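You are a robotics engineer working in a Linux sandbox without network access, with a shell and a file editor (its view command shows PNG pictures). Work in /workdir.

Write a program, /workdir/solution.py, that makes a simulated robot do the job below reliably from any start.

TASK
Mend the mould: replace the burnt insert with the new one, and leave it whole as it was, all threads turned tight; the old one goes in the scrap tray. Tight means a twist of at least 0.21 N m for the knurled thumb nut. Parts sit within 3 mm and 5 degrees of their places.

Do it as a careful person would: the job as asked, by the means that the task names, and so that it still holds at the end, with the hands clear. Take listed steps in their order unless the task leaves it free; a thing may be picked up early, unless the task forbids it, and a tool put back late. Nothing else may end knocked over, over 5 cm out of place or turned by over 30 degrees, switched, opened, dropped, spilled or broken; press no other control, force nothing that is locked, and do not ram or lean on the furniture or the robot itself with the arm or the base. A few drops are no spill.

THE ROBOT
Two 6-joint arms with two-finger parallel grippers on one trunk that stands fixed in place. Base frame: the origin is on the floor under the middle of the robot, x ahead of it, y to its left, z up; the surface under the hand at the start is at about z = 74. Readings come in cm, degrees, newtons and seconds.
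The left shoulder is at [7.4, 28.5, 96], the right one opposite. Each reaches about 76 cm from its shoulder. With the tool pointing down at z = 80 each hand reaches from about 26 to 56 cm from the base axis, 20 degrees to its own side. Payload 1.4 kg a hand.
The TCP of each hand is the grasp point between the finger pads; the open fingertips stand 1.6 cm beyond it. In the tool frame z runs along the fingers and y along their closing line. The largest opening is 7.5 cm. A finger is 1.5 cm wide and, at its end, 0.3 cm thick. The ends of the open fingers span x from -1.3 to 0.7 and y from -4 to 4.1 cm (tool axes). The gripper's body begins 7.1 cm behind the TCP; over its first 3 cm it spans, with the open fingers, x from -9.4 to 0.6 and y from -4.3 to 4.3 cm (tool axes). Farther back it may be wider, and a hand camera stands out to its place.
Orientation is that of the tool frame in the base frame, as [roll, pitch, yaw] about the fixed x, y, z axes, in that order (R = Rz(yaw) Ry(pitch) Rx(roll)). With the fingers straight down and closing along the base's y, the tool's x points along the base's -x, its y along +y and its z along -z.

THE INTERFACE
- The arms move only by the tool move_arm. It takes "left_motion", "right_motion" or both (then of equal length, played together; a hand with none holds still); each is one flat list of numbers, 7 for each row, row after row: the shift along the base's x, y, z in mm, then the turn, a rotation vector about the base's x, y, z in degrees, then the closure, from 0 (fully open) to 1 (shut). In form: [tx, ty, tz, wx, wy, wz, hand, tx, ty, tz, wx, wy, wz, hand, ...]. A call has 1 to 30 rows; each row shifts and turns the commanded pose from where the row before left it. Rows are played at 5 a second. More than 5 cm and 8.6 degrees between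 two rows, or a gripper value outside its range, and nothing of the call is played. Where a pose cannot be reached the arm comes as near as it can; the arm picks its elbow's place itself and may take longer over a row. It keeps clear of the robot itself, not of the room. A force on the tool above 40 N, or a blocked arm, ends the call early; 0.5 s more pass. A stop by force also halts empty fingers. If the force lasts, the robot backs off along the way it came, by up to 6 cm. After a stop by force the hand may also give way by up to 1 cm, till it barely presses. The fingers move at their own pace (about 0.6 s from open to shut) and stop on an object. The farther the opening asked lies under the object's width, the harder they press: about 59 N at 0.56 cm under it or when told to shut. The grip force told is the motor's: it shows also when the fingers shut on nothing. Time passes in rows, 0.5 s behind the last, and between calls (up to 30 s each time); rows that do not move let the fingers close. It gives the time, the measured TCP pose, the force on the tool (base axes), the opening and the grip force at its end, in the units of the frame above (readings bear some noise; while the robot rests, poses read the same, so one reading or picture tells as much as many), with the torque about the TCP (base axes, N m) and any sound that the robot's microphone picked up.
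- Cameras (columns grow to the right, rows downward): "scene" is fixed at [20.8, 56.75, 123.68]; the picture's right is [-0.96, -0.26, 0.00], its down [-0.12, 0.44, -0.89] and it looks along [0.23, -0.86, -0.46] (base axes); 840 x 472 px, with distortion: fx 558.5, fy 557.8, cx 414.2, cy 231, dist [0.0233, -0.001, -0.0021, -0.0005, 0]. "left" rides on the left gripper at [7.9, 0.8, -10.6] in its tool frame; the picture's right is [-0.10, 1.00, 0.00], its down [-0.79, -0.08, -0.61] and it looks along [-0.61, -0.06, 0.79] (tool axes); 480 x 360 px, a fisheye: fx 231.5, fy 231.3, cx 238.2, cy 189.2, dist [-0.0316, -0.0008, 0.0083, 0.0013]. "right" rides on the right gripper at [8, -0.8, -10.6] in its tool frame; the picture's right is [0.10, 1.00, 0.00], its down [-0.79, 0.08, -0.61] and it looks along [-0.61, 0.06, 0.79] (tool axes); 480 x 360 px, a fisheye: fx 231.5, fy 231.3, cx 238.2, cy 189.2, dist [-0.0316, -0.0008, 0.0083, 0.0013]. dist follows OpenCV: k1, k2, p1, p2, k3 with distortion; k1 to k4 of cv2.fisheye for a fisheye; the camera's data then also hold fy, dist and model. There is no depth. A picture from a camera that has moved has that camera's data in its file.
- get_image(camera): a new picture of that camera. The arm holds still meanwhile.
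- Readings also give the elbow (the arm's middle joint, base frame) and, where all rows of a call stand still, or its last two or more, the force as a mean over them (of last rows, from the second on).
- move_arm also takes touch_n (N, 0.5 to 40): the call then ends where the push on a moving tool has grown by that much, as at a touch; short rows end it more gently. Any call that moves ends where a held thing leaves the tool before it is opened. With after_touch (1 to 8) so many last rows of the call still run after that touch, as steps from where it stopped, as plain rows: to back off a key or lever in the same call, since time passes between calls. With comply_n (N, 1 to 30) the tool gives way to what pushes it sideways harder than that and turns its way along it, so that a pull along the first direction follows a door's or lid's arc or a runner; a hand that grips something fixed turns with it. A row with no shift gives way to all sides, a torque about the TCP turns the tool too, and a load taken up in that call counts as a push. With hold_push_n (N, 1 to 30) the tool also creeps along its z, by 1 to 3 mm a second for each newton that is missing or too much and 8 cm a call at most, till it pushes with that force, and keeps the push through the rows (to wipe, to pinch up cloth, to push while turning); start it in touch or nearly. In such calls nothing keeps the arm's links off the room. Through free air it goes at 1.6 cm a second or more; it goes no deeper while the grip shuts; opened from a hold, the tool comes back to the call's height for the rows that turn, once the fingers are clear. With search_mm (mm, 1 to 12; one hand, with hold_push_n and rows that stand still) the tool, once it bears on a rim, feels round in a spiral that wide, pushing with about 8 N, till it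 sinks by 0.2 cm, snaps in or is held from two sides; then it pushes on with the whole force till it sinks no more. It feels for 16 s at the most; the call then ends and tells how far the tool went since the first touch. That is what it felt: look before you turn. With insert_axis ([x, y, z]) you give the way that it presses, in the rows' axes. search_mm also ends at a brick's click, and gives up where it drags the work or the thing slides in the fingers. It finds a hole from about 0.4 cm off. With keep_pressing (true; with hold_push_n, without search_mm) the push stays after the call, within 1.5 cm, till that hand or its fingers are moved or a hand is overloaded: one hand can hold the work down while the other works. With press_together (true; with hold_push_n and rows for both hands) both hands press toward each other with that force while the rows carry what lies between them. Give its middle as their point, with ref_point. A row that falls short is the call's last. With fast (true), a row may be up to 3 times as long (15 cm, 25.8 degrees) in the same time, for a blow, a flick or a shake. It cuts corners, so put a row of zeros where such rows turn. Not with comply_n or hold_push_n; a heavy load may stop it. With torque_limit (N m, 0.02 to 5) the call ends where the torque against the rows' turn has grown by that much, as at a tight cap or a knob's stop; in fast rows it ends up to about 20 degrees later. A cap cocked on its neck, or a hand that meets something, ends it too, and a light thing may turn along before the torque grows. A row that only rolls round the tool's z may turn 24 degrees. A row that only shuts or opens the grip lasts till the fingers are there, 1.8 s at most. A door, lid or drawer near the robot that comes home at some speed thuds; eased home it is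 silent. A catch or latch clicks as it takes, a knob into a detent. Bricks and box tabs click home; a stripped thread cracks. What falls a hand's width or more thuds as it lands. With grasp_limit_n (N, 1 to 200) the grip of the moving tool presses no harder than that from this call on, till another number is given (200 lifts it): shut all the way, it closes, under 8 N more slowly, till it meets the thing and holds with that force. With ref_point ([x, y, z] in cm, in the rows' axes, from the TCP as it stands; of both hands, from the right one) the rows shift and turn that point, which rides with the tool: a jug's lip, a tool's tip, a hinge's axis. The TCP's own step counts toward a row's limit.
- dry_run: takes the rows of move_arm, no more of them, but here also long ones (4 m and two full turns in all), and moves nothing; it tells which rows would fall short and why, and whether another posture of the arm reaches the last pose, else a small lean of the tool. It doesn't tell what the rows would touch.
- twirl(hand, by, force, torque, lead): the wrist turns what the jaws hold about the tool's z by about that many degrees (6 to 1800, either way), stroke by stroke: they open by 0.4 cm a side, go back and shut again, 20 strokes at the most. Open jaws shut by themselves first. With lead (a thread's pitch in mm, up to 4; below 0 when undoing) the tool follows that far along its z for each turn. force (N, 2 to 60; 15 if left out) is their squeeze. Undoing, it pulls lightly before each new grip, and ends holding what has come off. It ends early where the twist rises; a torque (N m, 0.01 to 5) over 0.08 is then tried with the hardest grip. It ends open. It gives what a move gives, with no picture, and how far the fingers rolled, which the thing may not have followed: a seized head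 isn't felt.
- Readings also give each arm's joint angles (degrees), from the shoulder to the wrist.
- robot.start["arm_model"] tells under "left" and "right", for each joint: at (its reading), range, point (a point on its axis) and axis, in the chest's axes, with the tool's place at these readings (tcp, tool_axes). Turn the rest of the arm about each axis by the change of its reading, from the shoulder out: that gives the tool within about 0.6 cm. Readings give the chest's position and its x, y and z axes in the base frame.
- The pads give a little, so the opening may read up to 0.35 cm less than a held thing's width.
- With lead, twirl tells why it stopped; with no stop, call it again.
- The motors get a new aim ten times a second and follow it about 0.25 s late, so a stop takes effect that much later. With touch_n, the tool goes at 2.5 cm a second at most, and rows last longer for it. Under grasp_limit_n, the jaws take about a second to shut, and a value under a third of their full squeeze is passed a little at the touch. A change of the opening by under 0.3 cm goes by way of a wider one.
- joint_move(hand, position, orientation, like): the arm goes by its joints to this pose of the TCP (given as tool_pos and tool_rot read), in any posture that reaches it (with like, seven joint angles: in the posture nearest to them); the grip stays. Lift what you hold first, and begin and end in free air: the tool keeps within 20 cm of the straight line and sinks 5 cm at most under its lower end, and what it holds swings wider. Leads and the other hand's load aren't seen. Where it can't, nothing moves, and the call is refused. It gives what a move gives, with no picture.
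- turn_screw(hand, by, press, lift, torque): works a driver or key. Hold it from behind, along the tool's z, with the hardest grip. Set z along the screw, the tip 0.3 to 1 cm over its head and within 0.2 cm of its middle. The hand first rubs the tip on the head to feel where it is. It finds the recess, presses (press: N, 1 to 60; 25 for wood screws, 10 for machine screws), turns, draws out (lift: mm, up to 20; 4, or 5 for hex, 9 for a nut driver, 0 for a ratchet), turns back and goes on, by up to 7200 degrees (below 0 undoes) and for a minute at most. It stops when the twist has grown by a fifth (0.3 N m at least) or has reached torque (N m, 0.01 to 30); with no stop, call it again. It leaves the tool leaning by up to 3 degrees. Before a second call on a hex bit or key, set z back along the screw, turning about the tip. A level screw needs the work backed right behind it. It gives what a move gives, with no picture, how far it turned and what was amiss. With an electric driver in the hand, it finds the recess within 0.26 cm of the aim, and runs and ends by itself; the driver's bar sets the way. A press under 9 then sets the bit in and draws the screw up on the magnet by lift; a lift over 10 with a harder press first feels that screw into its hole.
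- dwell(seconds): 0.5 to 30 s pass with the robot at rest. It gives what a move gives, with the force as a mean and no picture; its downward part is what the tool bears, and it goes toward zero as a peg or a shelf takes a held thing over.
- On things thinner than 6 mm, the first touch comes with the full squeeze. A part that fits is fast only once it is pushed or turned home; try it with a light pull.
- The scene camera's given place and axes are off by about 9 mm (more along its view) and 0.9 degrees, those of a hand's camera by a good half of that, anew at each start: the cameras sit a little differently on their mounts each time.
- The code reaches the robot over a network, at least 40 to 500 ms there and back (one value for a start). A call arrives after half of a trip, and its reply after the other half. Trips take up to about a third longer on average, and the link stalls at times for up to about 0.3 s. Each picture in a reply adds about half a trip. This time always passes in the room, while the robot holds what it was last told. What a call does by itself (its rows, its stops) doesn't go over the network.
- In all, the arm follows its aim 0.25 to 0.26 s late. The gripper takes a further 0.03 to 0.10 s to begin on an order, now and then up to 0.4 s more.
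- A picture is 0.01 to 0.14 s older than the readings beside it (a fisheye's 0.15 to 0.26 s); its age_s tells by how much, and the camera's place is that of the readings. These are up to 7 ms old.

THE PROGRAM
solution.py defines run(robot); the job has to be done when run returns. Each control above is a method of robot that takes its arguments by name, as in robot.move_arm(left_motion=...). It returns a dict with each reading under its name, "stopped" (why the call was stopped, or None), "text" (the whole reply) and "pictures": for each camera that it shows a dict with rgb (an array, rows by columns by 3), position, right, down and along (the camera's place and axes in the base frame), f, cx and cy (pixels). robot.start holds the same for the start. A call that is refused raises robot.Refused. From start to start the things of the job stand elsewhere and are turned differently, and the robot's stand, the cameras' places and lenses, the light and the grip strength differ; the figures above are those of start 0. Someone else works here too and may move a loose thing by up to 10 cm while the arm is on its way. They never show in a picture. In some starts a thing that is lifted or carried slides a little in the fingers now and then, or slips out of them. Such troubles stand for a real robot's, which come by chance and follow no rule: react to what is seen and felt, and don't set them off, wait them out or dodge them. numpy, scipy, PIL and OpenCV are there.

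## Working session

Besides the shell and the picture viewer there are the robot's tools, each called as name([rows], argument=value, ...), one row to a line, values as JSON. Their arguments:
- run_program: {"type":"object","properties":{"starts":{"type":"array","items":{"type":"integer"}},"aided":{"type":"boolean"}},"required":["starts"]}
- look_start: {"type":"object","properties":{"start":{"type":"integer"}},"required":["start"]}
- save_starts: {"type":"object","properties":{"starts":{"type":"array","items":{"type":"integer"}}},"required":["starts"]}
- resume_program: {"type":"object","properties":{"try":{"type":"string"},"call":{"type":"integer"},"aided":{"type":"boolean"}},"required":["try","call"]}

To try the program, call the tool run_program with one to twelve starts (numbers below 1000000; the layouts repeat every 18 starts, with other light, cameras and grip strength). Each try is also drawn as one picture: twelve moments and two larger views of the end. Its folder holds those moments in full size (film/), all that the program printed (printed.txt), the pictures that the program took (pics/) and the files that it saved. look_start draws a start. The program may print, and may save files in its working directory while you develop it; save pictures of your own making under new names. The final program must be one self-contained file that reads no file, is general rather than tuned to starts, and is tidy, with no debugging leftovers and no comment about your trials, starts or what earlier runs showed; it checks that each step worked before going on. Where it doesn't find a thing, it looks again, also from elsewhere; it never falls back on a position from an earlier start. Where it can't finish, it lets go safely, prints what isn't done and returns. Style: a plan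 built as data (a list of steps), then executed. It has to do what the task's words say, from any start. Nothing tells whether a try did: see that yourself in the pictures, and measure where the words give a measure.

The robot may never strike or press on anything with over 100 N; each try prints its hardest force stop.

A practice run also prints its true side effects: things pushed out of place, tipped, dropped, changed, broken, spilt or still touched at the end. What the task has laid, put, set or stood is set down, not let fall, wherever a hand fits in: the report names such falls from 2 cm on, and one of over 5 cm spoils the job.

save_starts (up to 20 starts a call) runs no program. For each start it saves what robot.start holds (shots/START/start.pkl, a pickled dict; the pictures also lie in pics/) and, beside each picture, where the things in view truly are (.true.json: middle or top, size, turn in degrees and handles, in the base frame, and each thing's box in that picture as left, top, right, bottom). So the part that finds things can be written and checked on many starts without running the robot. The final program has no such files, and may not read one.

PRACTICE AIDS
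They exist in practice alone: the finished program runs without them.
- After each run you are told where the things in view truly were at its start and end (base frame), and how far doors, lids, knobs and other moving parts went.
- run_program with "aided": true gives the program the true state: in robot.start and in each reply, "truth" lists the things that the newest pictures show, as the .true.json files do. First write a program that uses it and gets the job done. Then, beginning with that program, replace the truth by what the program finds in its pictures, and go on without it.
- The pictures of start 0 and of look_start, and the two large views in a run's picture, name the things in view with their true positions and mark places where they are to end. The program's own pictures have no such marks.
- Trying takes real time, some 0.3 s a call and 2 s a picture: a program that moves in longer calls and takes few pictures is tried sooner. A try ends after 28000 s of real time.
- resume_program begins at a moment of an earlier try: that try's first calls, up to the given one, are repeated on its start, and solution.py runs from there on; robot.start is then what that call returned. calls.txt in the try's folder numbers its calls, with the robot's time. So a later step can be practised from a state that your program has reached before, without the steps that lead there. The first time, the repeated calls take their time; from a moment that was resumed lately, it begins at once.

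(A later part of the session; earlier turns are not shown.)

run_program(starts=[1024,389,390,391,392,393,394,395,396,397,398,399], aided=true)

```text
start 1024: the program ran to its end; ended at 641 s after 271 calls; force stops 0; side effects: none; picture: runs/035_start1024/film.png
truly, at the start (base frame, cm): insert middle [44.4, -4.5, 78.0], turned -90.0 degrees; insert middle [37.6, -18.4, 76.0], turned 87.0 degrees; insert middle [44.4, -19.5, 78.0], turned -90.0 degrees; insert middle [50.6, -4.5, 78.0], turned 90.0 degrees; insert middle [50.6, -12.0, 78.0], turned 90.0 degrees; insert middle [50.6, -19.5, 78.0], turned 90.0 degrees; clamp bar middle [47.5, -12.0, 80.3], turned -90.0 degrees; knurled thumb nut middle [47.5, 0.8, 80.1], turned -90.0 degrees; knurled thumb nut middle [47.5, -24.8, 80.1], turned -90.0 degrees; burnt insert middle [44.4, -12.0, 78.0], turned -90.0 degrees; mould scrap top [40.4, 12.4, 74.4], turned -86.0 degrees; jaw pad middle [25.5, 13.0, 75.7], turned -87.0 degrees; scrap tray middle [40.4, 12.4, 75.5], turned -86.0 degrees
truly, at the end (base frame, cm): insert middle [44.4, -4.5, 78.0], turned -90.0 degrees; insert middle [44.3, -12.0, 78.0], turned -91.0 degrees; insert middle [44.4, -19.5, 78.0], turned -90.0 degrees; insert middle [50.6, -4.5, 78.0], turned 90.0 degrees; insert middle [50.6, -12.0, 78.0], turned 90.0 degrees; insert middle [50.6, -19.5, 78.0], turned 90.0 degrees; clamp bar middle [47.4, -12.1, 80.3], turned -90.0 degrees; knurled thumb nut middle [52.6, 10.8, 75.0], turned -13.0 degrees; knurled thumb nut middle [47.6, -33.9, 75.0], turned -77.0 degrees; burnt insert middle [39.7, 11.9, 76.4], turned -34.0 degrees; mould scrap top [40.4, 12.4, 74.4], turned -86.0 degrees; leaflet middle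 [71.9, -7.4, 87.3], turned -80.0 degrees; scrap tray middle [40.4, 12.4, 75.5], turned -86.0 degrees; jaw pad middle [25.5, 13.0, 75.7], turned -87.0 degrees; lock pin middle [34.0, 68.1, 75.6], turned -90.0 degrees
Trying to put the burnt insert in the scrap tray: the burnt insert was let go for practice.
Trying to fit the new insert: the new insert was let go for practice.
done

start 389: the program ran to its end; ended at 1467 s after 451 calls; force stops 0; side effects: none; picture: runs/035_start389/film.png
truly, at the start (base frame, cm): insert middle [44.4, -4.5, 78.0], turned -90.0 degrees; insert middle [28.1, -24.0, 76.0], turned 139.0 degrees; insert middle [44.4, -19.5, 78.0], turned -90.0 degrees; insert middle [50.6, -4.5, 78.0], turned 90.0 degrees; insert middle [50.6, -12.0, 78.0], turned 90.0 degrees; insert middle [50.6, -19.5, 78.0], turned 90.0 degrees; clamp bar middle [47.5, -12.0, 80.3], turned -90.0 degrees; knurled thumb nut middle [47.5, 0.8, 80.1], turned -90.0 degrees; knurled thumb nut middle [47.5, -24.8, 80.1], turned -90.0 degrees; burnt insert middle [44.4, -12.0, 78.0], turned -90.0 degrees; mould scrap top [51.4, 12.0, 74.4], turned 117.0 degrees; jaw pad middle [25.5, 13.0, 75.7], turned -87.0 degrees; scrap tray middle [51.4, 12.0, 75.5], turned 117.0 degrees
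truly, at the end (base frame, cm): insert middle [44.4, -4.5, 78.0], turned -90.0 degrees; insert middle [40.8, 31.5, 75.6], turned -90.0 degrees; insert middle [44.4, -19.5, 78.0], turned -90.0 degrees; insert middle [50.6, -4.5, 78.0], turned 90.0 degrees; insert middle [50.6, -12.0, 78.0], turned 90.0 degrees; insert middle [50.6, -19.5, 78.0], turned 90.0 degrees; clamp bar middle [30.5, -3.8, 76.0], turned -92.0 degrees; knurled thumb nut middle [37.8, 9.9, 75.0], turned -37.0 degrees; knurled thumb nut middle [48.0, -34.1, 75.0], turned -73.0 degrees; burnt insert middle [51.4, 11.9, 76.4], turned 53.0 degrees; mould scrap top [51.4, 12.0, 74.4], turned 117.0 degrees; jaw pad middle [25.5, 13.0, 75.7], turned -87.0 degrees; scrap tray middle [51.4, 12.0, 75.5], turned 117.0 degrees; black-tipped post strap middle [45.3, -65.5, 75.9], turned 0.0 degrees; jaw pad middle [44.5, 68.5, 75.7], turned -90.0 degrees
Trying to put the burnt insert in the scrap tray: the burnt insert was let go for practice.
Trying to fit the new insert: the new insert was let go for practice.
Trying to fit the new insert: the new insert is not where it was.
Trying to fit the new insert: the new insert is not where it was.
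Trying to fit the new insert: the new insert lies otherwise than it was seen before.
Trying to fit the new insert: the new insert is not where it was.
Trying to fit the new insert: the new insert is not where it was.
Trying to fit the new insert: the new insert is not where it was.
Trying to fit the new insert: the new insert is not where it was.
Trying to fit the new insert: the new insert is not where it was.
Trying to fit the new insert: the new insert is not where it was.
Trying to fit the new insert: the new insert is not where it was.
Trying to fit the new insert: the new insert is not where it was.
Trying to fit the new insert: the new insert is not where it was.
Trying to fit the new insert: the new insert is not where it was.
FAILED at fit the new insert

start 390: the program ran to its end; ended at 732 s after 307 calls; force stops 0; side effects: none; picture: runs/035_start390/film.png
truly, at the start (base frame, cm): insert middle [44.4, -4.5, 78.0], turned -90.0 degrees; insert middle [43.0, -32.7, 76.0], turned -2.0 degrees; insert middle [44.4, -19.5, 78.0], turned -90.0 degrees; insert middle [50.6, -4.5, 78.0], turned 90.0 degrees; insert middle [50.6, -12.0, 78.0], turned 90.0 degrees; insert middle [50.6, -19.5, 78.0], turned 90.0 degrees; clamp bar middle [47.5, -12.0, 80.3], turned -90.0 degrees; knurled thumb nut middle [47.5, 0.8, 80.1], turned -90.0 degrees; knurled thumb nut middle [47.5, -24.8, 80.1], turned -90.0 degrees; burnt insert middle [44.4, -12.0, 78.0], turned -90.0 degrees; mould scrap top [42.4, 12.2, 74.4], turned -80.0 degrees; lock pin middle [34.0, 68.1, 75.6], turned -90.0 degrees; jaw pad middle [25.5, 13.0, 75.7], turned -87.0 degrees; jaw pad middle [44.5, 68.5, 75.7], turned -90.0 degrees; black-tipped post strap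 middle [45.3, -65.5, 75.9], turned 0.0 degrees; scrap tray middle [42.4, 12.2, 75.5], turned -80.0 degrees
truly, at the end (base frame, cm): insert middle [44.4, -4.5, 78.0], turned -90.0 degrees; insert middle [44.4, -12.0, 78.0], turned -90.0 degrees; insert middle [44.4, -19.5, 78.0], turned -90.0 degrees; insert middle [50.6, -4.5, 78.0], turned 90.0 degrees; insert middle [50.6, -12.0, 78.0], turned 90.0 degrees; insert middle [50.6, -19.5, 78.0], turned 90.0 degrees; clamp bar middle [47.4, -12.0, 80.3], turned -90.0 degrees; knurled thumb nut middle [55.7, 11.7, 75.0], turned -113.0 degrees; knurled thumb nut middle [52.4, -34.3, 75.0], turned -78.0 degrees; burnt insert middle [42.3, 12.1, 76.4], turned -26.0 degrees; mould scrap top [42.4, 12.2, 74.4], turned -80.0 degrees; scrap tray middle [42.4, 12.2, 75.5], turned -80.0 degrees; jaw pad middle [25.5, 13.0, 75.7], turned -87.0 degrees; leaflet middle [73.5, -1.8, 87.3], turned -102.0 degrees; lock pin middle [34.0, 68.1, 75.6], turned -90.0 degrees; jaw pad middle [44.5, 68.5, 75.7], turned -90.0 degrees
Trying to put the burnt insert in the scrap tray: the burnt insert was let go for practice.
Trying to fit the new insert: the new insert was let go for practice.
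done

start 391: the program ran to its end; ended at 851 s after 365 calls; force stops 0; side effects: none; picture: runs/035_start391/film.png
truly, at the start (base frame, cm): insert middle [44.4, 5.5, 78.0], turned -90.0 degrees; insert middle [33.0, -1.9, 76.0], turned 51.0 degrees; insert middle [44.4, -9.5, 78.0], turned -90.0 degrees; insert middle [50.6, 5.5, 78.0], turned 90.0 degrees; insert middle [50.6, -2.0, 78.0], turned 90.0 degrees; insert middle [50.6, -9.5, 78.0], turned 90.0 degrees; clamp bar middle [47.5, -2.0, 80.3], turned -90.0 degrees; knurled thumb nut middle [47.5, 10.8, 80.1], turned -90.0 degrees; knurled thumb nut middle [47.5, -14.8, 80.1], turned -90.0 degrees; burnt insert middle [44.4, -2.0, 78.0], turned -90.0 degrees; mould scrap top [40.1, 27.0, 74.4], turned -111.0 degrees; jaw pad middle [25.5, 23.0, 75.7], turned -87.0 degrees; scrap tray middle [40.1, 27.0, 75.5], turned -111.0 degrees; pasted negative plate middle [45.3, -63.5, 81.6], turned 0.0 degrees; black-tipped post strap middle [45.3, -55.5, 75.9], turned 0.0 degrees; pasted negative plate middle [45.3, -67.1, 81.6], turned 0.0 degrees
truly, at the end (base frame, cm): insert middle [44.4, 5.5, 78.0], turned -90.0 degrees; insert middle [44.4, -2.0, 78.0], turned -90.0 degrees; insert middle [44.4, -9.5, 78.0], turned -90.0 degrees; insert middle [50.6, 5.5, 78.0], turned 90.0 degrees; insert middle [50.6, -2.0, 78.0], turned 90.0 degrees; insert middle [50.6, -9.5, 78.0], turned 90.0 degrees; clamp bar middle [47.5, -2.1, 80.3], turned -90.0 degrees; knurled thumb nut middle [42.4, 39.5, 75.0], turned 24.0 degrees; knurled thumb nut middle [48.6, -24.2, 75.0], turned -72.0 degrees; burnt insert middle [40.2, 27.0, 76.4], turned 4.0 degrees; mould scrap top [40.1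, 27.0, 74.4], turned -111.0 degrees; jaw pad middle [25.5, 23.0, 75.7], turned -87.0 degrees; scrap tray middle [40.1, 27.0, 75.5], turned -111.0 degrees; leaflet middle [79.8, 1.0, 87.3], turned -94.0 degrees
Trying to take off the left nut: the left nut slipped out of the fingers.
Trying to take off the left nut: the left arm stopped in row 2 (left hand): the held thing left the tool; the commanded pose is now the measured one.
Trying to put the burnt insert in the scrap tray: the burnt insert slipped out of the fingers.
Trying to put the burnt insert in the scrap tray: the burnt insert was let go for practice.
Trying to fit the new insert: the new insert was let go for practice.
done

start 392: the program ran to its end; ended at 1098 s after 403 calls; force stops 0; side effects: none; picture: runs/035_start392/film.png
truly, at the start (base frame, cm): insert middle [44.4, 0.5, 78.0], turned -90.0 degrees; insert middle [39.6, -25.5, 76.0], turned -127.0 degrees; insert middle [44.4, -14.5, 78.0], turned -90.0 degrees; insert middle [50.6, 0.5, 78.0], turned 90.0 degrees; insert middle [50.6, -7.0, 78.0], turned 90.0 degrees; insert middle [50.6, -14.5, 78.0], turned 90.0 degrees; clamp bar middle [47.5, -7.0, 80.3], turned -90.0 degrees; knurled thumb nut middle [47.5, 5.8, 80.1], turned -90.0 degrees; knurled thumb nut middle [47.5, -19.8, 80.1], turned -90.0 degrees; burnt insert middle [44.4, -7.0, 78.0], turned -90.0 degrees; mould scrap top [47.4, 22.1, 74.4], turned -104.0 degrees; jaw pad middle [25.5, 18.0, 75.7], turned -87.0 degrees; scrap tray middle [47.4, 22.1, 75.5], turned -104.0 degrees
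truly, at the end (base frame, cm): insert middle [44.4, 0.5, 78.0], turned -90.0 degrees; insert middle [44.4, -7.0, 78.0], turned -90.0 degrees; insert middle [44.4, -14.5, 78.0], turned -90.0 degrees; insert middle [50.6, 0.5, 78.0], turned 90.0 degrees; insert middle [50.6, -7.0, 78.0], turned 90.0 degrees; insert middle [50.6, -14.5, 78.0], turned 90.0 degrees; clamp bar middle [47.5, -7.1, 80.3], turned -90.0 degrees; knurled thumb nut middle [34.3, 14.3, 75.0], turned -51.0 degrees; knurled thumb nut middle [47.7, -30.0, 75.0], turned -65.0 degrees; burnt insert middle [47.4, 21.5, 76.4], turned -43.0 degrees; mould scrap top [47.4, 22.1, 74.4], turned -104.0 degrees; jaw pad middle [25.5, 18.0, 75.7], turned -87.0 degrees; scrap tray middle [47.4, 22.1, 75.5], turned -104.0 degrees; leaflet middle [78.8, -4.8, 87.3], turned -92.0 degrees; lock pin middle [34.0, 73.1, 75.6], turned -90.0 degrees
Trying to put the burnt insert in the scrap tray: the burnt insert was let go for practice.
Trying to put the burnt insert in the scrap tray: the burnt insert is nowhere to be seen.
Trying to fit the new insert: the new insert was let go for practice.
Trying to put the clamp bar back: the clamp bar lies otherwise than it was seen before.
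done

start 393: the program ran to its end; ended at 840 s after 316 calls; force stops 0; side effects: none; picture: runs/035_start393/film.png
truly, at the start (base frame, cm): insert middle [44.4, -4.5, 78.0], turned -90.0 degrees; insert middle [61.0, -17.7, 76.0], turned -48.0 degrees; insert middle [44.4, -19.5, 78.0], turned -90.0 degrees; insert middle [50.6, -4.5, 78.0], turned 90.0 degrees; insert middle [50.6, -12.0, 78.0], turned 90.0 degrees; insert middle [50.6, -19.5, 78.0], turned 90.0 degrees; clamp bar middle [47.5, -12.0, 80.3], turned -90.0 degrees; knurled thumb nut middle [47.5, 0.8, 80.1], turned -90.0 degrees; knurled thumb nut middle [47.5, -24.8, 80.1], turned -90.0 degrees; burnt insert middle [44.4, -12.0, 78.0], turned -90.0 degrees; mould scrap top [49.4, 16.8, 74.4], turned -65.0 degrees; jaw pad middle [25.5, 13.0, 75.7], turned -87.0 degrees; scrap tray middle [49.4, 16.8, 75.5], turned -65.0 degrees; black-tipped post strap middle [45.3, -65.5, 75.9], turned 0.0 degrees; pasted negative plate middle [45.3, -73.5, 81.6], turned 0.0 degrees; pasted negative plate middle [45.3, -77.1, 81.6], turned 0.0 degrees
truly, at the end (base frame, cm): insert middle [44.4, -4.5, 78.0], turned -90.0 degrees; insert middle [44.4, -12.0, 78.0], turned -90.0 degrees; insert middle [44.4, -19.5, 78.0], turned -90.0 degrees; insert middle [50.6, -4.5, 78.0], turned 90.0 degrees; insert middle [50.6, -12.0, 78.0], turned 90.0 degrees; insert middle [50.6, -19.5, 78.0], turned 90.0 degrees; clamp bar middle [47.4, -12.1, 80.3], turned -90.0 degrees; knurled thumb nut middle [38.2, 9.1, 75.0], turned 88.0 degrees; knurled thumb nut middle [48.1, -34.7, 75.0], turned -75.0 degrees; burnt insert middle [50.1, 16.8, 76.4], turned 62.0 degrees; mould scrap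 top [49.4, 16.8, 74.4], turned -65.0 degrees; jaw pad middle [25.5, 13.0, 75.7], turned -87.0 degrees; leaflet middle [76.8, -14.0, 87.3], turned -88.0 degrees; scrap tray middle [49.4, 16.8, 75.5], turned -65.0 degrees; lock pin middle [34.0, 68.1, 75.6], turned -90.0 degrees; jaw pad middle [44.5, 68.5, 75.7], turned -90.0 degrees
Trying to put the burnt insert in the scrap tray: the burnt insert was let go for practice.
Trying to fit the new insert: the new insert was let go for practice.
done

start 394: the program ran to its end; ended at 890 s after 359 calls; force stops 0; side effects: none; picture: runs/035_start394/film.png
truly, at the start (base frame, cm): insert middle [44.4, -4.5, 78.0], turned -90.0 degrees; insert middle [37.6, -18.4, 76.0], turned 87.0 degrees; insert middle [44.4, -19.5, 78.0], turned -90.0 degrees; insert middle [50.6, -4.5, 78.0], turned 90.0 degrees; insert middle [50.6, -12.0, 78.0], turned 90.0 degrees; insert middle [50.6, -19.5, 78.0], turned 90.0 degrees; clamp bar middle [47.5, -12.0, 80.3], turned -90.0 degrees; knurled thumb nut middle [47.5, 0.8, 80.1], turned -90.0 degrees; knurled thumb nut middle [47.5, -24.8, 80.1], turned -90.0 degrees; burnt insert middle [44.4, -12.0, 78.0], turned -90.0 degrees; mould scrap top [40.4, 12.4, 74.4], turned -86.0 degrees; jaw pad middle [25.5, 13.0, 75.7], turned -87.0 degrees; scrap tray middle [40.4, 12.4, 75.5], turned -86.0 degrees; leaflet middle [71.9, -7.4, 87.3], turned -80.0 degrees
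truly, at the end (base frame, cm): insert middle [44.4, -4.4, 78.0], turned -90.0 degrees; insert middle [44.4, -12.0, 78.0], turned -90.0 degrees; insert middle [44.4, -19.5, 78.0], turned -90.0 degrees; insert middle [50.6, -4.5, 78.0], turned 90.0 degrees; insert middle [50.6, -12.0, 78.0], turned 90.0 degrees; insert middle [50.6, -19.5, 78.0], turned 90.0 degrees; clamp bar middle [47.5, -12.1, 80.3], turned -90.0 degrees; knurled thumb nut middle [52.7, 10.5, 75.0], turned -82.0 degrees; knurled thumb nut middle [51.5, -33.5, 75.0], turned -59.0 degrees; burnt insert middle [41.1, 12.4, 76.0], turned 49.0 degrees; mould scrap top [40.4, 12.4, 74.4], turned -86.0 degrees; leaflet middle [71.9, -7.4, 87.3], turned -80.0 degrees; scrap tray middle [40.4, 12.4, 75.5], turned -86.0 degrees; jaw pad middle [25.5, 13.0, 75.7], turned -87.0 degrees; lock pin middle [34.0, 68.1, 75.6], turned -90.0 degrees
Trying to put the burnt insert in the scrap tray: the burnt insert slipped out of the fingers.
Trying to put the burnt insert in the scrap tray: the burnt insert slipped out of the fingers.
Trying to put the burnt insert in the scrap tray: the burnt insert was let go for practice.
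Trying to put the burnt insert in the scrap tray: the burnt insert slipped out of the fingers.
Trying to put the burnt insert in the scrap tray: the right arm stopped in row 1 (right hand): the held thing left the tool; the commanded pose is now the measured one.
Trying to fit the new insert: the new insert was let go for practice.
done

start 395: the program ran to its end; ended at 863 s after 349 calls; force stops 0; side effects: none; picture: runs/035_start395/film.png
truly, at the start (base frame, cm): insert middle [49.4, -9.5, 78.0], turned -90.0 degrees; insert middle [39.7, -41.9, 76.0], turned 12.0 degrees; insert middle [49.4, -24.5, 78.0], turned -90.0 degrees; insert middle [55.6, -9.5, 78.0], turned 90.0 degrees; insert middle [55.6, -17.0, 78.0], turned 90.0 degrees; insert middle [55.6, -24.5, 78.0], turned 90.0 degrees; clamp bar middle [52.5, -17.0, 80.3], turned -90.0 degrees; knurled thumb nut middle [52.5, -4.2, 80.1], turned -90.0 degrees; knurled thumb nut middle [52.5, -29.8, 80.1], turned -90.0 degrees; burnt insert middle [49.4, -17.0, 78.0], turned -90.0 degrees; mould scrap top [54.7, 13.5, 74.4], turned -102.0 degrees; jaw pad middle [30.5, 8.0, 75.7], turned -87.0 degrees; scrap tray middle [54.7, 13.5, 75.5], turned -102.0 degrees
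truly, at the end (base frame, cm): insert middle [49.4, -9.4, 78.0], turned -90.0 degrees; insert middle [49.5, -16.9, 78.0], turned -90.0 degrees; insert middle [49.4, -24.5, 78.0], turned -90.0 degrees; insert middle [55.6, -9.5, 78.0], turned 90.0 degrees; insert middle [55.6, -17.0, 78.0], turned 90.0 degrees; insert middle [55.6, -24.5, 78.0], turned 90.0 degrees; clamp bar middle [52.5, -17.0, 80.3], turned -90.0 degrees; knurled thumb nut middle [42.9, 4.1, 75.0], turned -14.0 degrees; knurled thumb nut middle [52.4, -38.5, 75.0], turned -60.0 degrees; burnt insert middle [54.1, 12.6, 76.4], turned -43.0 degrees; mould scrap top [54.7, 13.5, 74.4], turned -102.0 degrees; leaflet middle [81.4, -16.3, 87.3], turned -106.0 degrees; jaw pad middle [30.5, 8.0, 75.7], turned -87.0 degrees; scrap tray middle [54.7, 13.5, 75.5], turned -102.0 degrees; jaw pad middle [49.5, 63.5, 75.7], turned -90.0 degrees; gripper jaw middle [59.0, 63.5, 78.6], turned -90.0 degrees
Trying to put the burnt insert in the scrap tray: the burnt insert was let go for practice.
Trying to fit the new insert: the new insert was let go for practice.
done

start 396: the program ran to its end; ended at 1562 s after 497 calls; force stops 0; side effects: none; picture: runs/035_start396/film.png
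truly, at the start (base frame, cm): insert middle [44.4, -9.5, 78.0], turned -90.0 degrees; insert middle [39.8, -40.1, 76.0], turned 35.0 degrees; insert middle [44.4, -24.5, 78.0], turned -90.0 degrees; insert middle [50.6, -9.5, 78.0], turned 90.0 degrees; insert middle [50.6, -17.0, 78.0], turned 90.0 degrees; insert middle [50.6, -24.5, 78.0], turned 90.0 degrees; clamp bar middle [47.5, -17.0, 80.3], turned -90.0 degrees; knurled thumb nut middle [47.5, -4.2, 80.1], turned -90.0 degrees; knurled thumb nut middle [47.5, -29.8, 80.1], turned -90.0 degrees; burnt insert middle [44.4, -17.0, 78.0], turned -90.0 degrees; mould scrap top [39.9, 7.4, 74.4], turned -72.0 degrees; jaw pad middle [25.5, 8.0, 75.7], turned -87.0 degrees; scrap tray middle [39.9, 7.4, 75.5], turned -72.0 degrees; leaflet middle [70.6, -13.6, 87.3], turned -94.0 degrees
truly, at the end (base frame, cm): insert middle [44.4, -9.5, 78.0], turned -90.0 degrees; insert middle [44.4, -17.0, 78.0], turned -90.0 degrees; insert middle [44.4, -24.5, 78.0], turned -90.0 degrees; insert middle [50.6, -9.5, 78.0], turned 90.0 degrees; insert middle [50.6, -17.0, 78.0], turned 90.0 degrees; insert middle [50.6, -24.5, 78.0], turned 90.0 degrees; clamp bar middle [47.5, -16.9, 80.3], turned -90.0 degrees; knurled thumb nut middle [53.9, -42.0, 75.0], turned -100.0 degrees; knurled thumb nut middle [47.9, -38.1, 75.0], turned -69.0 degrees; burnt insert middle [39.3, 7.0, 76.4], turned -144.0 degrees; mould scrap top [39.9, 7.4, 74.4], turned -72.0 degrees; leaflet middle [70.6, -13.6, 87.3], turned -94.0 degrees; scrap tray middle [39.9, 7.4, 75.5], turned -72.0 degrees; jaw pad middle [25.5, 8.0, 75.7], turned -87.0 degrees; lock pin middle [34.0, 63.1, 75.6], turned -90.0 degrees; jaw pad middle [44.5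, 63.5, 75.7], turned -90.0 degrees
Trying to put the burnt insert in the scrap tray: the burnt insert was let go for practice.
Trying to put the burnt insert in the scrap tray: the burnt insert lies otherwise than it was seen before.
Trying to put the burnt insert in the scrap tray: the burnt insert is not where it was.
Trying to put the burnt insert in the scrap tray: the burnt insert is nowhere to be seen.
Trying to put the burnt insert in the scrap tray: the burnt insert is not where it was.
Trying to fit the new insert: the new insert slipped out of the fingers.
Trying to fit the new insert: the new insert was let go for practice.
Trying to put the clamp bar back: the clamp bar lies otherwise than it was seen before.
done

start 397: the program ran to its end; ended at 1436 s after 465 calls; force stops 0; side effects: none; picture: runs/035_start397/film.png
truly, at the start (base frame, cm): insert middle [44.4, -4.5, 78.0], turned -90.0 degrees; insert middle [38.0, -33.5, 76.0], turned 32.0 degrees; insert middle [44.4, -19.5, 78.0], turned -90.0 degrees; insert middle [50.6, -4.5, 78.0], turned 90.0 degrees; insert middle [50.6, -12.0, 78.0], turned 90.0 degrees; insert middle [50.6, -19.5, 78.0], turned 90.0 degrees; clamp bar middle [47.5, -12.0, 80.3], turned -90.0 degrees; knurled thumb nut middle [47.5, 0.8, 80.1], turned -90.0 degrees; knurled thumb nut middle [47.5, -24.8, 80.1], turned -90.0 degrees; burnt insert middle [44.4, -12.0, 78.0], turned -90.0 degrees; mould scrap top [43.5, 13.3, 74.4], turned 20.0 degrees; jaw pad middle [25.5, 13.0, 75.7], turned -87.0 degrees; scrap tray middle [43.5, 13.3, 75.5], turned 20.0 degrees
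truly, at the end (base frame, cm): insert middle [44.4, -4.5, 78.0], turned -90.0 degrees; insert middle [44.4, -12.0, 78.0], turned -90.0 degrees; insert middle [44.4, -19.6, 78.0], turned -89.0 degrees; insert middle [50.6, -4.5, 78.0], turned 90.0 degrees; insert middle [50.6, -12.0, 78.0], turned 90.0 degrees; insert middle [50.6, -19.5, 78.0], turned 90.0 degrees; clamp bar middle [47.4, -12.1, 80.3], turned -90.0 degrees; knurled thumb nut middle [55.9, 17.0, 75.0], turned -56.0 degrees; knurled thumb nut middle [48.3, -34.6, 75.0], turned -73.0 degrees; burnt insert middle [43.6, 13.4, 76.4], turned -59.0 degrees; mould scrap top [43.5, 13.3, 74.4], turned 20.0 degrees; scrap tray middle [43.5, 13.3, 75.5], turned 20.0 degrees; leaflet middle [73.9, -8.5, 87.3], turned -82.0 degrees; jaw pad middle [25.5, 13.0, 75.7], turned -87.0 degrees; lock pin middle [34.0, 68.1, 75.6], turned -90.0 degrees; jaw pad middle [44.5, 68.5, 75.7], turned -90.0 degrees
Trying to put the burnt insert in the scrap tray: the burnt insert was let go for practice.
Trying to fit the new insert: the new insert was let go for practice.
Trying to fit the new insert: the new insert does not come up.
Trying to fit the new insert: the new insert lies otherwise than it was seen before.
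Trying to fit the new insert: the new insert is not where it was.
Trying to fit the new insert: the new insert is not where it was.
Trying to fit the new insert: the new insert is not where it was.
Trying to fit the new insert: the new insert is not where it was.
Trying to fit the new insert: the new insert is not where it was.
Trying to fit the new insert: the new insert is not where it was.
Trying to fit the new insert: the new insert is not where it was.
Trying to fit the new insert: the new insert is not where it was.
Trying to fit the new insert: the fingers did not close on the new insert.
Trying to fit the new insert: the new insert is not where it was.
done

start 398: the program ran to its end; ended at 809 s after 273 calls; force stops 0; side effects: none; picture: runs/035_start398/film.png
truly, at the start (base frame, cm): insert middle [44.4, 0.5, 78.0], turned -90.0 degrees; insert middle [33.9, -30.6, 76.0], turned 74.0 degrees; insert middle [44.4, -14.5, 78.0], turned -90.0 degrees; insert middle [50.6, 0.5, 78.0], turned 90.0 degrees; insert middle [50.6, -7.0, 78.0], turned 90.0 degrees; insert middle [50.6, -14.5, 78.0], turned 90.0 degrees; clamp bar middle [47.5, -7.0, 80.3], turned -90.0 degrees; knurled thumb nut middle [47.5, 5.8, 80.1], turned -90.0 degrees; knurled thumb nut middle [47.5, -19.8, 80.1], turned -90.0 degrees; burnt insert middle [44.4, -7.0, 78.0], turned -90.0 degrees; mould scrap top [44.4, 20.6, 74.4], turned -54.0 degrees; jaw pad middle [25.5, 18.0, 75.7], turned -87.0 degrees; lock pin middle [34.0, 73.1, 75.6], turned -90.0 degrees; scrap tray middle [44.4, 20.6, 75.5], turned -54.0 degrees; jaw pad middle [44.5, 73.5, 75.7], turned -90.0 degrees; gripper jaw middle [54.0, 73.5, 78.6], turned -90.0 degrees
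truly, at the end (base frame, cm): insert middle [44.4, 0.5, 78.0], turned -90.0 degrees; insert middle [33.9, -30.6, 76.0], turned 74.0 degrees; insert middle [44.4, -14.5, 78.0], turned -90.0 degrees; insert middle [50.6, 0.5, 78.0], turned 90.0 degrees; insert middle [50.6, -7.0, 78.0], turned 90.0 degrees; insert middle [50.6, -14.5, 78.0], turned 90.0 degrees; clamp bar middle [30.1, -7.7, 76.0], turned -91.0 degrees; knurled thumb nut middle [32.9, 14.4, 75.0], turned -56.0 degrees; knurled thumb nut middle [47.2, -28.4, 75.0], turned -65.0 degrees; burnt insert middle [35.6, -43.9, 75.6], turned -124.0 degrees; mould scrap top [44.4, 20.6, 74.4], turned -54.0 degrees; jaw pad middle [25.5, 18.0, 75.7], turned -87.0 degrees; scrap tray middle [44.4, 20.6, 75.5], turned -54.0 degrees; black-tipped post strap middle [45.3, -60.5, 75.9], turned 0.0 degrees; pasted negative plate middle [45.3, -68.5, 81.6], turned 0.0 degrees
Trying to put the burnt insert in the scrap tray: the burnt insert was let go for practice.
Trying to put the burnt insert in the scrap tray: the burnt insert lies otherwise than it was seen before.
Trying to put the burnt insert in the scrap tray: the fingers met something on the way down to the burnt insert.
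Trying to put the burnt insert in the scrap tray: the place for the burnt insert is taken.
Trying to put the burnt insert in the scrap tray: the place for the burnt insert is taken.
Trying to put the burnt insert in the scrap tray: the place for the burnt insert is taken.
Trying to put the burnt insert in the scrap tray: the place for the burnt insert is taken.
Trying to put the burnt insert in the scrap tray: the place for the burnt insert is taken.
Trying to put the burnt insert in the scrap tray: the place for the burnt insert is taken.
Trying to put the burnt insert in the scrap tray: the place for the burnt insert is taken.
Trying to put the burnt insert in the scrap tray: the place for the burnt insert is taken.
Trying to put the burnt insert in the scrap tray: the place for the burnt insert is taken.
Trying to put the burnt insert in the scrap tray: the place for the burnt insert is taken.
Trying to put the burnt insert in the scrap tray: the place for the burnt insert is taken.
FAILED at put the burnt insert in the scrap tray
Trying to take the hands away: the place for the burnt insert is taken.
Trying to take the hands away: the place for the burnt insert is taken.
Trying to take the hands away: the place for the burnt insert is taken.
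Trying to take the hands away: the burnt insert slipped out of the fingers.

start 399: the program ran to its end; ended at 1428 s after 479 calls; force stops 1, the hardest at 40 N; side effects: none; picture: runs/035_start399/film.png
truly, at the start (base frame, cm): insert middle [49.4, -9.5, 78.0], turned -90.0 degrees; insert middle [45.7, -37.7, 76.0], turned -46.0 degrees; insert middle [49.4, -24.5, 78.0], turned -90.0 degrees; insert middle [55.6, -9.5, 78.0], turned 90.0 degrees; insert middle [55.6, -17.0, 78.0], turned 90.0 degrees; insert middle [55.6, -24.5, 78.0], turned 90.0 degrees; clamp bar middle [52.5, -17.0, 80.3], turned -90.0 degrees; knurled thumb nut middle [52.5, -4.2, 80.1], turned -90.0 degrees; knurled thumb nut middle [52.5, -29.8, 80.1], turned -90.0 degrees; burnt insert middle [49.4, -17.0, 78.0], turned -90.0 degrees; mould scrap top [60.6, 10.9, 74.4], turned -86.0 degrees; jaw pad middle [30.5, 8.0, 75.7], turned -87.0 degrees; scrap tray middle [60.6, 10.9, 75.5], turned -86.0 degrees
truly, at the end (base frame, cm): insert middle [49.4, -9.5, 78.0], turned -90.0 degrees; insert middle [49.1, -16.7, 79.5], turned -109.0 degrees; insert middle [49.4, -24.6, 78.0], turned -90.0 degrees; insert middle [55.6, -9.5, 78.0], turned 90.0 degrees; insert middle [55.6, -17.0, 78.0], turned 90.0 degrees; insert middle [55.6, -24.5, 78.0], turned 90.0 degrees; clamp bar middle [37.3, -17.6, 76.0], turned -91.0 degrees; knurled thumb nut middle [44.1, 12.2, 75.0], turned -1.0 degrees; knurled thumb nut middle [54.1, -39.9, 75.0], turned -66.0 degrees; burnt insert middle [61.1, 11.2, 76.4], turned -96.0 degrees; mould scrap top [60.6, 10.9, 74.4], turned -86.0 degrees; jaw pad middle [30.5, 8.0, 75.7], turned -87.0 degrees; lock pin middle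 [39.0, 63.1, 75.6], turned -90.0 degrees; jaw pad middle [49.5, 63.5, 75.7], turned -90.0 degrees
Trying to take off the left nut: something is in the way under the left nut.
Trying to put the burnt insert in the scrap tray: the burnt insert was let go for practice.
Trying to put the burnt insert in the scrap tray: something is in the way under the burnt insert.
Trying to put the burnt insert in the scrap tray: the right arm stopped in row 5 (right hand): the force on the tool passed its limit at 40 N (the readings are from after the stop); the commanded pose is now the measured one.
Trying to put the burnt insert in the scrap tray: the burnt insert slipped out of the fingers.
Trying to put the burnt insert in the scrap tray: the burnt insert slipped out of the fingers.
Trying to put the burnt insert in the scrap tray: the burnt insert lies otherwise than it was seen before.
Trying to fit the new insert: the new insert was let go for practice.
Trying to fit the new insert: the fingers met something on the way down to the new insert.
Trying to fit the new insert: the new insert lies otherwise than it was seen before.
Trying to fit the new insert: the new insert is not where it was.
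Trying to fit the new insert: the fingers met something on the way down to the new insert.
Trying to fit the new insert: the new insert is not where it was.
Trying to fit the new insert: the new insert is not where it was.
Trying to fit the new insert: the new insert lies otherwise than it was seen before.
Trying to fit the new insert: the new insert is not where it was.
Trying to fit the new insert: the new insert is not where it was.
Trying to fit the new insert: the new insert is not where it was.
Trying to fit the new insert: the new insert is not where it was.
Trying to fit the new insert: the new insert is not where it was.
Trying to fit the new insert: the fingers met something on the way down to the new insert.
FAILED at fit the new insert
```

```bash
cd /workdir/dev; ls; ls /workdir; wc -l src/*.py; cat tv.sh; cat tf.sh
```

```text
__pycache__
build.py
cfg.json
dry.py
ed.py
f1.py
f2.py
f3.py
fing.pkl
g1.py
h1.py
h2.py
h3.py
h4.py
hn.py
hv.py
j1.py
k1.pkl
k1.py
k2.py
kin.py
lib0.py
m1.py
m2.py
mock.py
o1.py
o2.py
o3.py
o4.py
o5.py
o6.py
off.py
ov.py
pv.py
r1.py
r2.py
sag.py
sh.py
sheet.py
slips.py
sol.py
solution_029.py
solution_033.py
src
src_old
src_old2
st.py
t1.py
t10.py
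t11.py
t2.py
t3.py
t7.py
t8.py
t9.py
tf.sh
truthpath.py
tv.sh
v1.py
v2.py
v3.py
v4.py
v5.py
v6.py
v7.py
vis0.py
x1.py
x2.py
x3.py
x4.py
x5.py
x9.py
x_common.py
x_dev.py
x_drop.py
x_dry.py
x_nut.py
x_perch.py
x_slip.py
x_stand.py
dev
pics
runs
shots
solution.py
start0
   113 src/10_geometry.py
   243 src/20_vision.py
   246 src/30_shapes.py
   319 src/40_arm.py
   402 src/50_scene.py
   497 src/60_moves.py
   272 src/70_job.py
  2092 total
#!/bin/bash
# tv.sh RUN FROMCALL TOCALL [width]: compact trace
awk -v a=$2 -v b=$3 '{c=substr($2,2)+0; if(c>=a&&c<=b)print}' /workdir/runs/$1/trace.txt | sed -E 's/ +/ /g; s/\[ /[/g; s/ \]/]/g; s/(^|[ [-])0\./\1./g; s/ [0-9.]+s$//; s/\[(left nut|right nut|new insert|burnt insert|clamp bar|scrap tray) true/[T/; s/^ ?[0-9.]+ //' | cut -c1-${4:-200}
#!/bin/bash
# tf.sh RUN from to : filtered trace
grep -a "INJECT\|righting\|set_down\|locate\|TROUBLE\|clasp\|lift ->\|approach ->" /workdir/runs/$1/trace.txt | awk -v a=$2 -v b=$3 '{c=substr($2,2)+0} c>=a && c<=b' | sed 's/knurled//; s/  */ /g; s/locate -> //; s/\[\(left nut\|right nut\|burnt insert\|new insert\|clamp bar\) true//' | cut -d' ' -f2- | sed 's/^[0-9.]* c/c/' | cut -c1-${4:-150}
```

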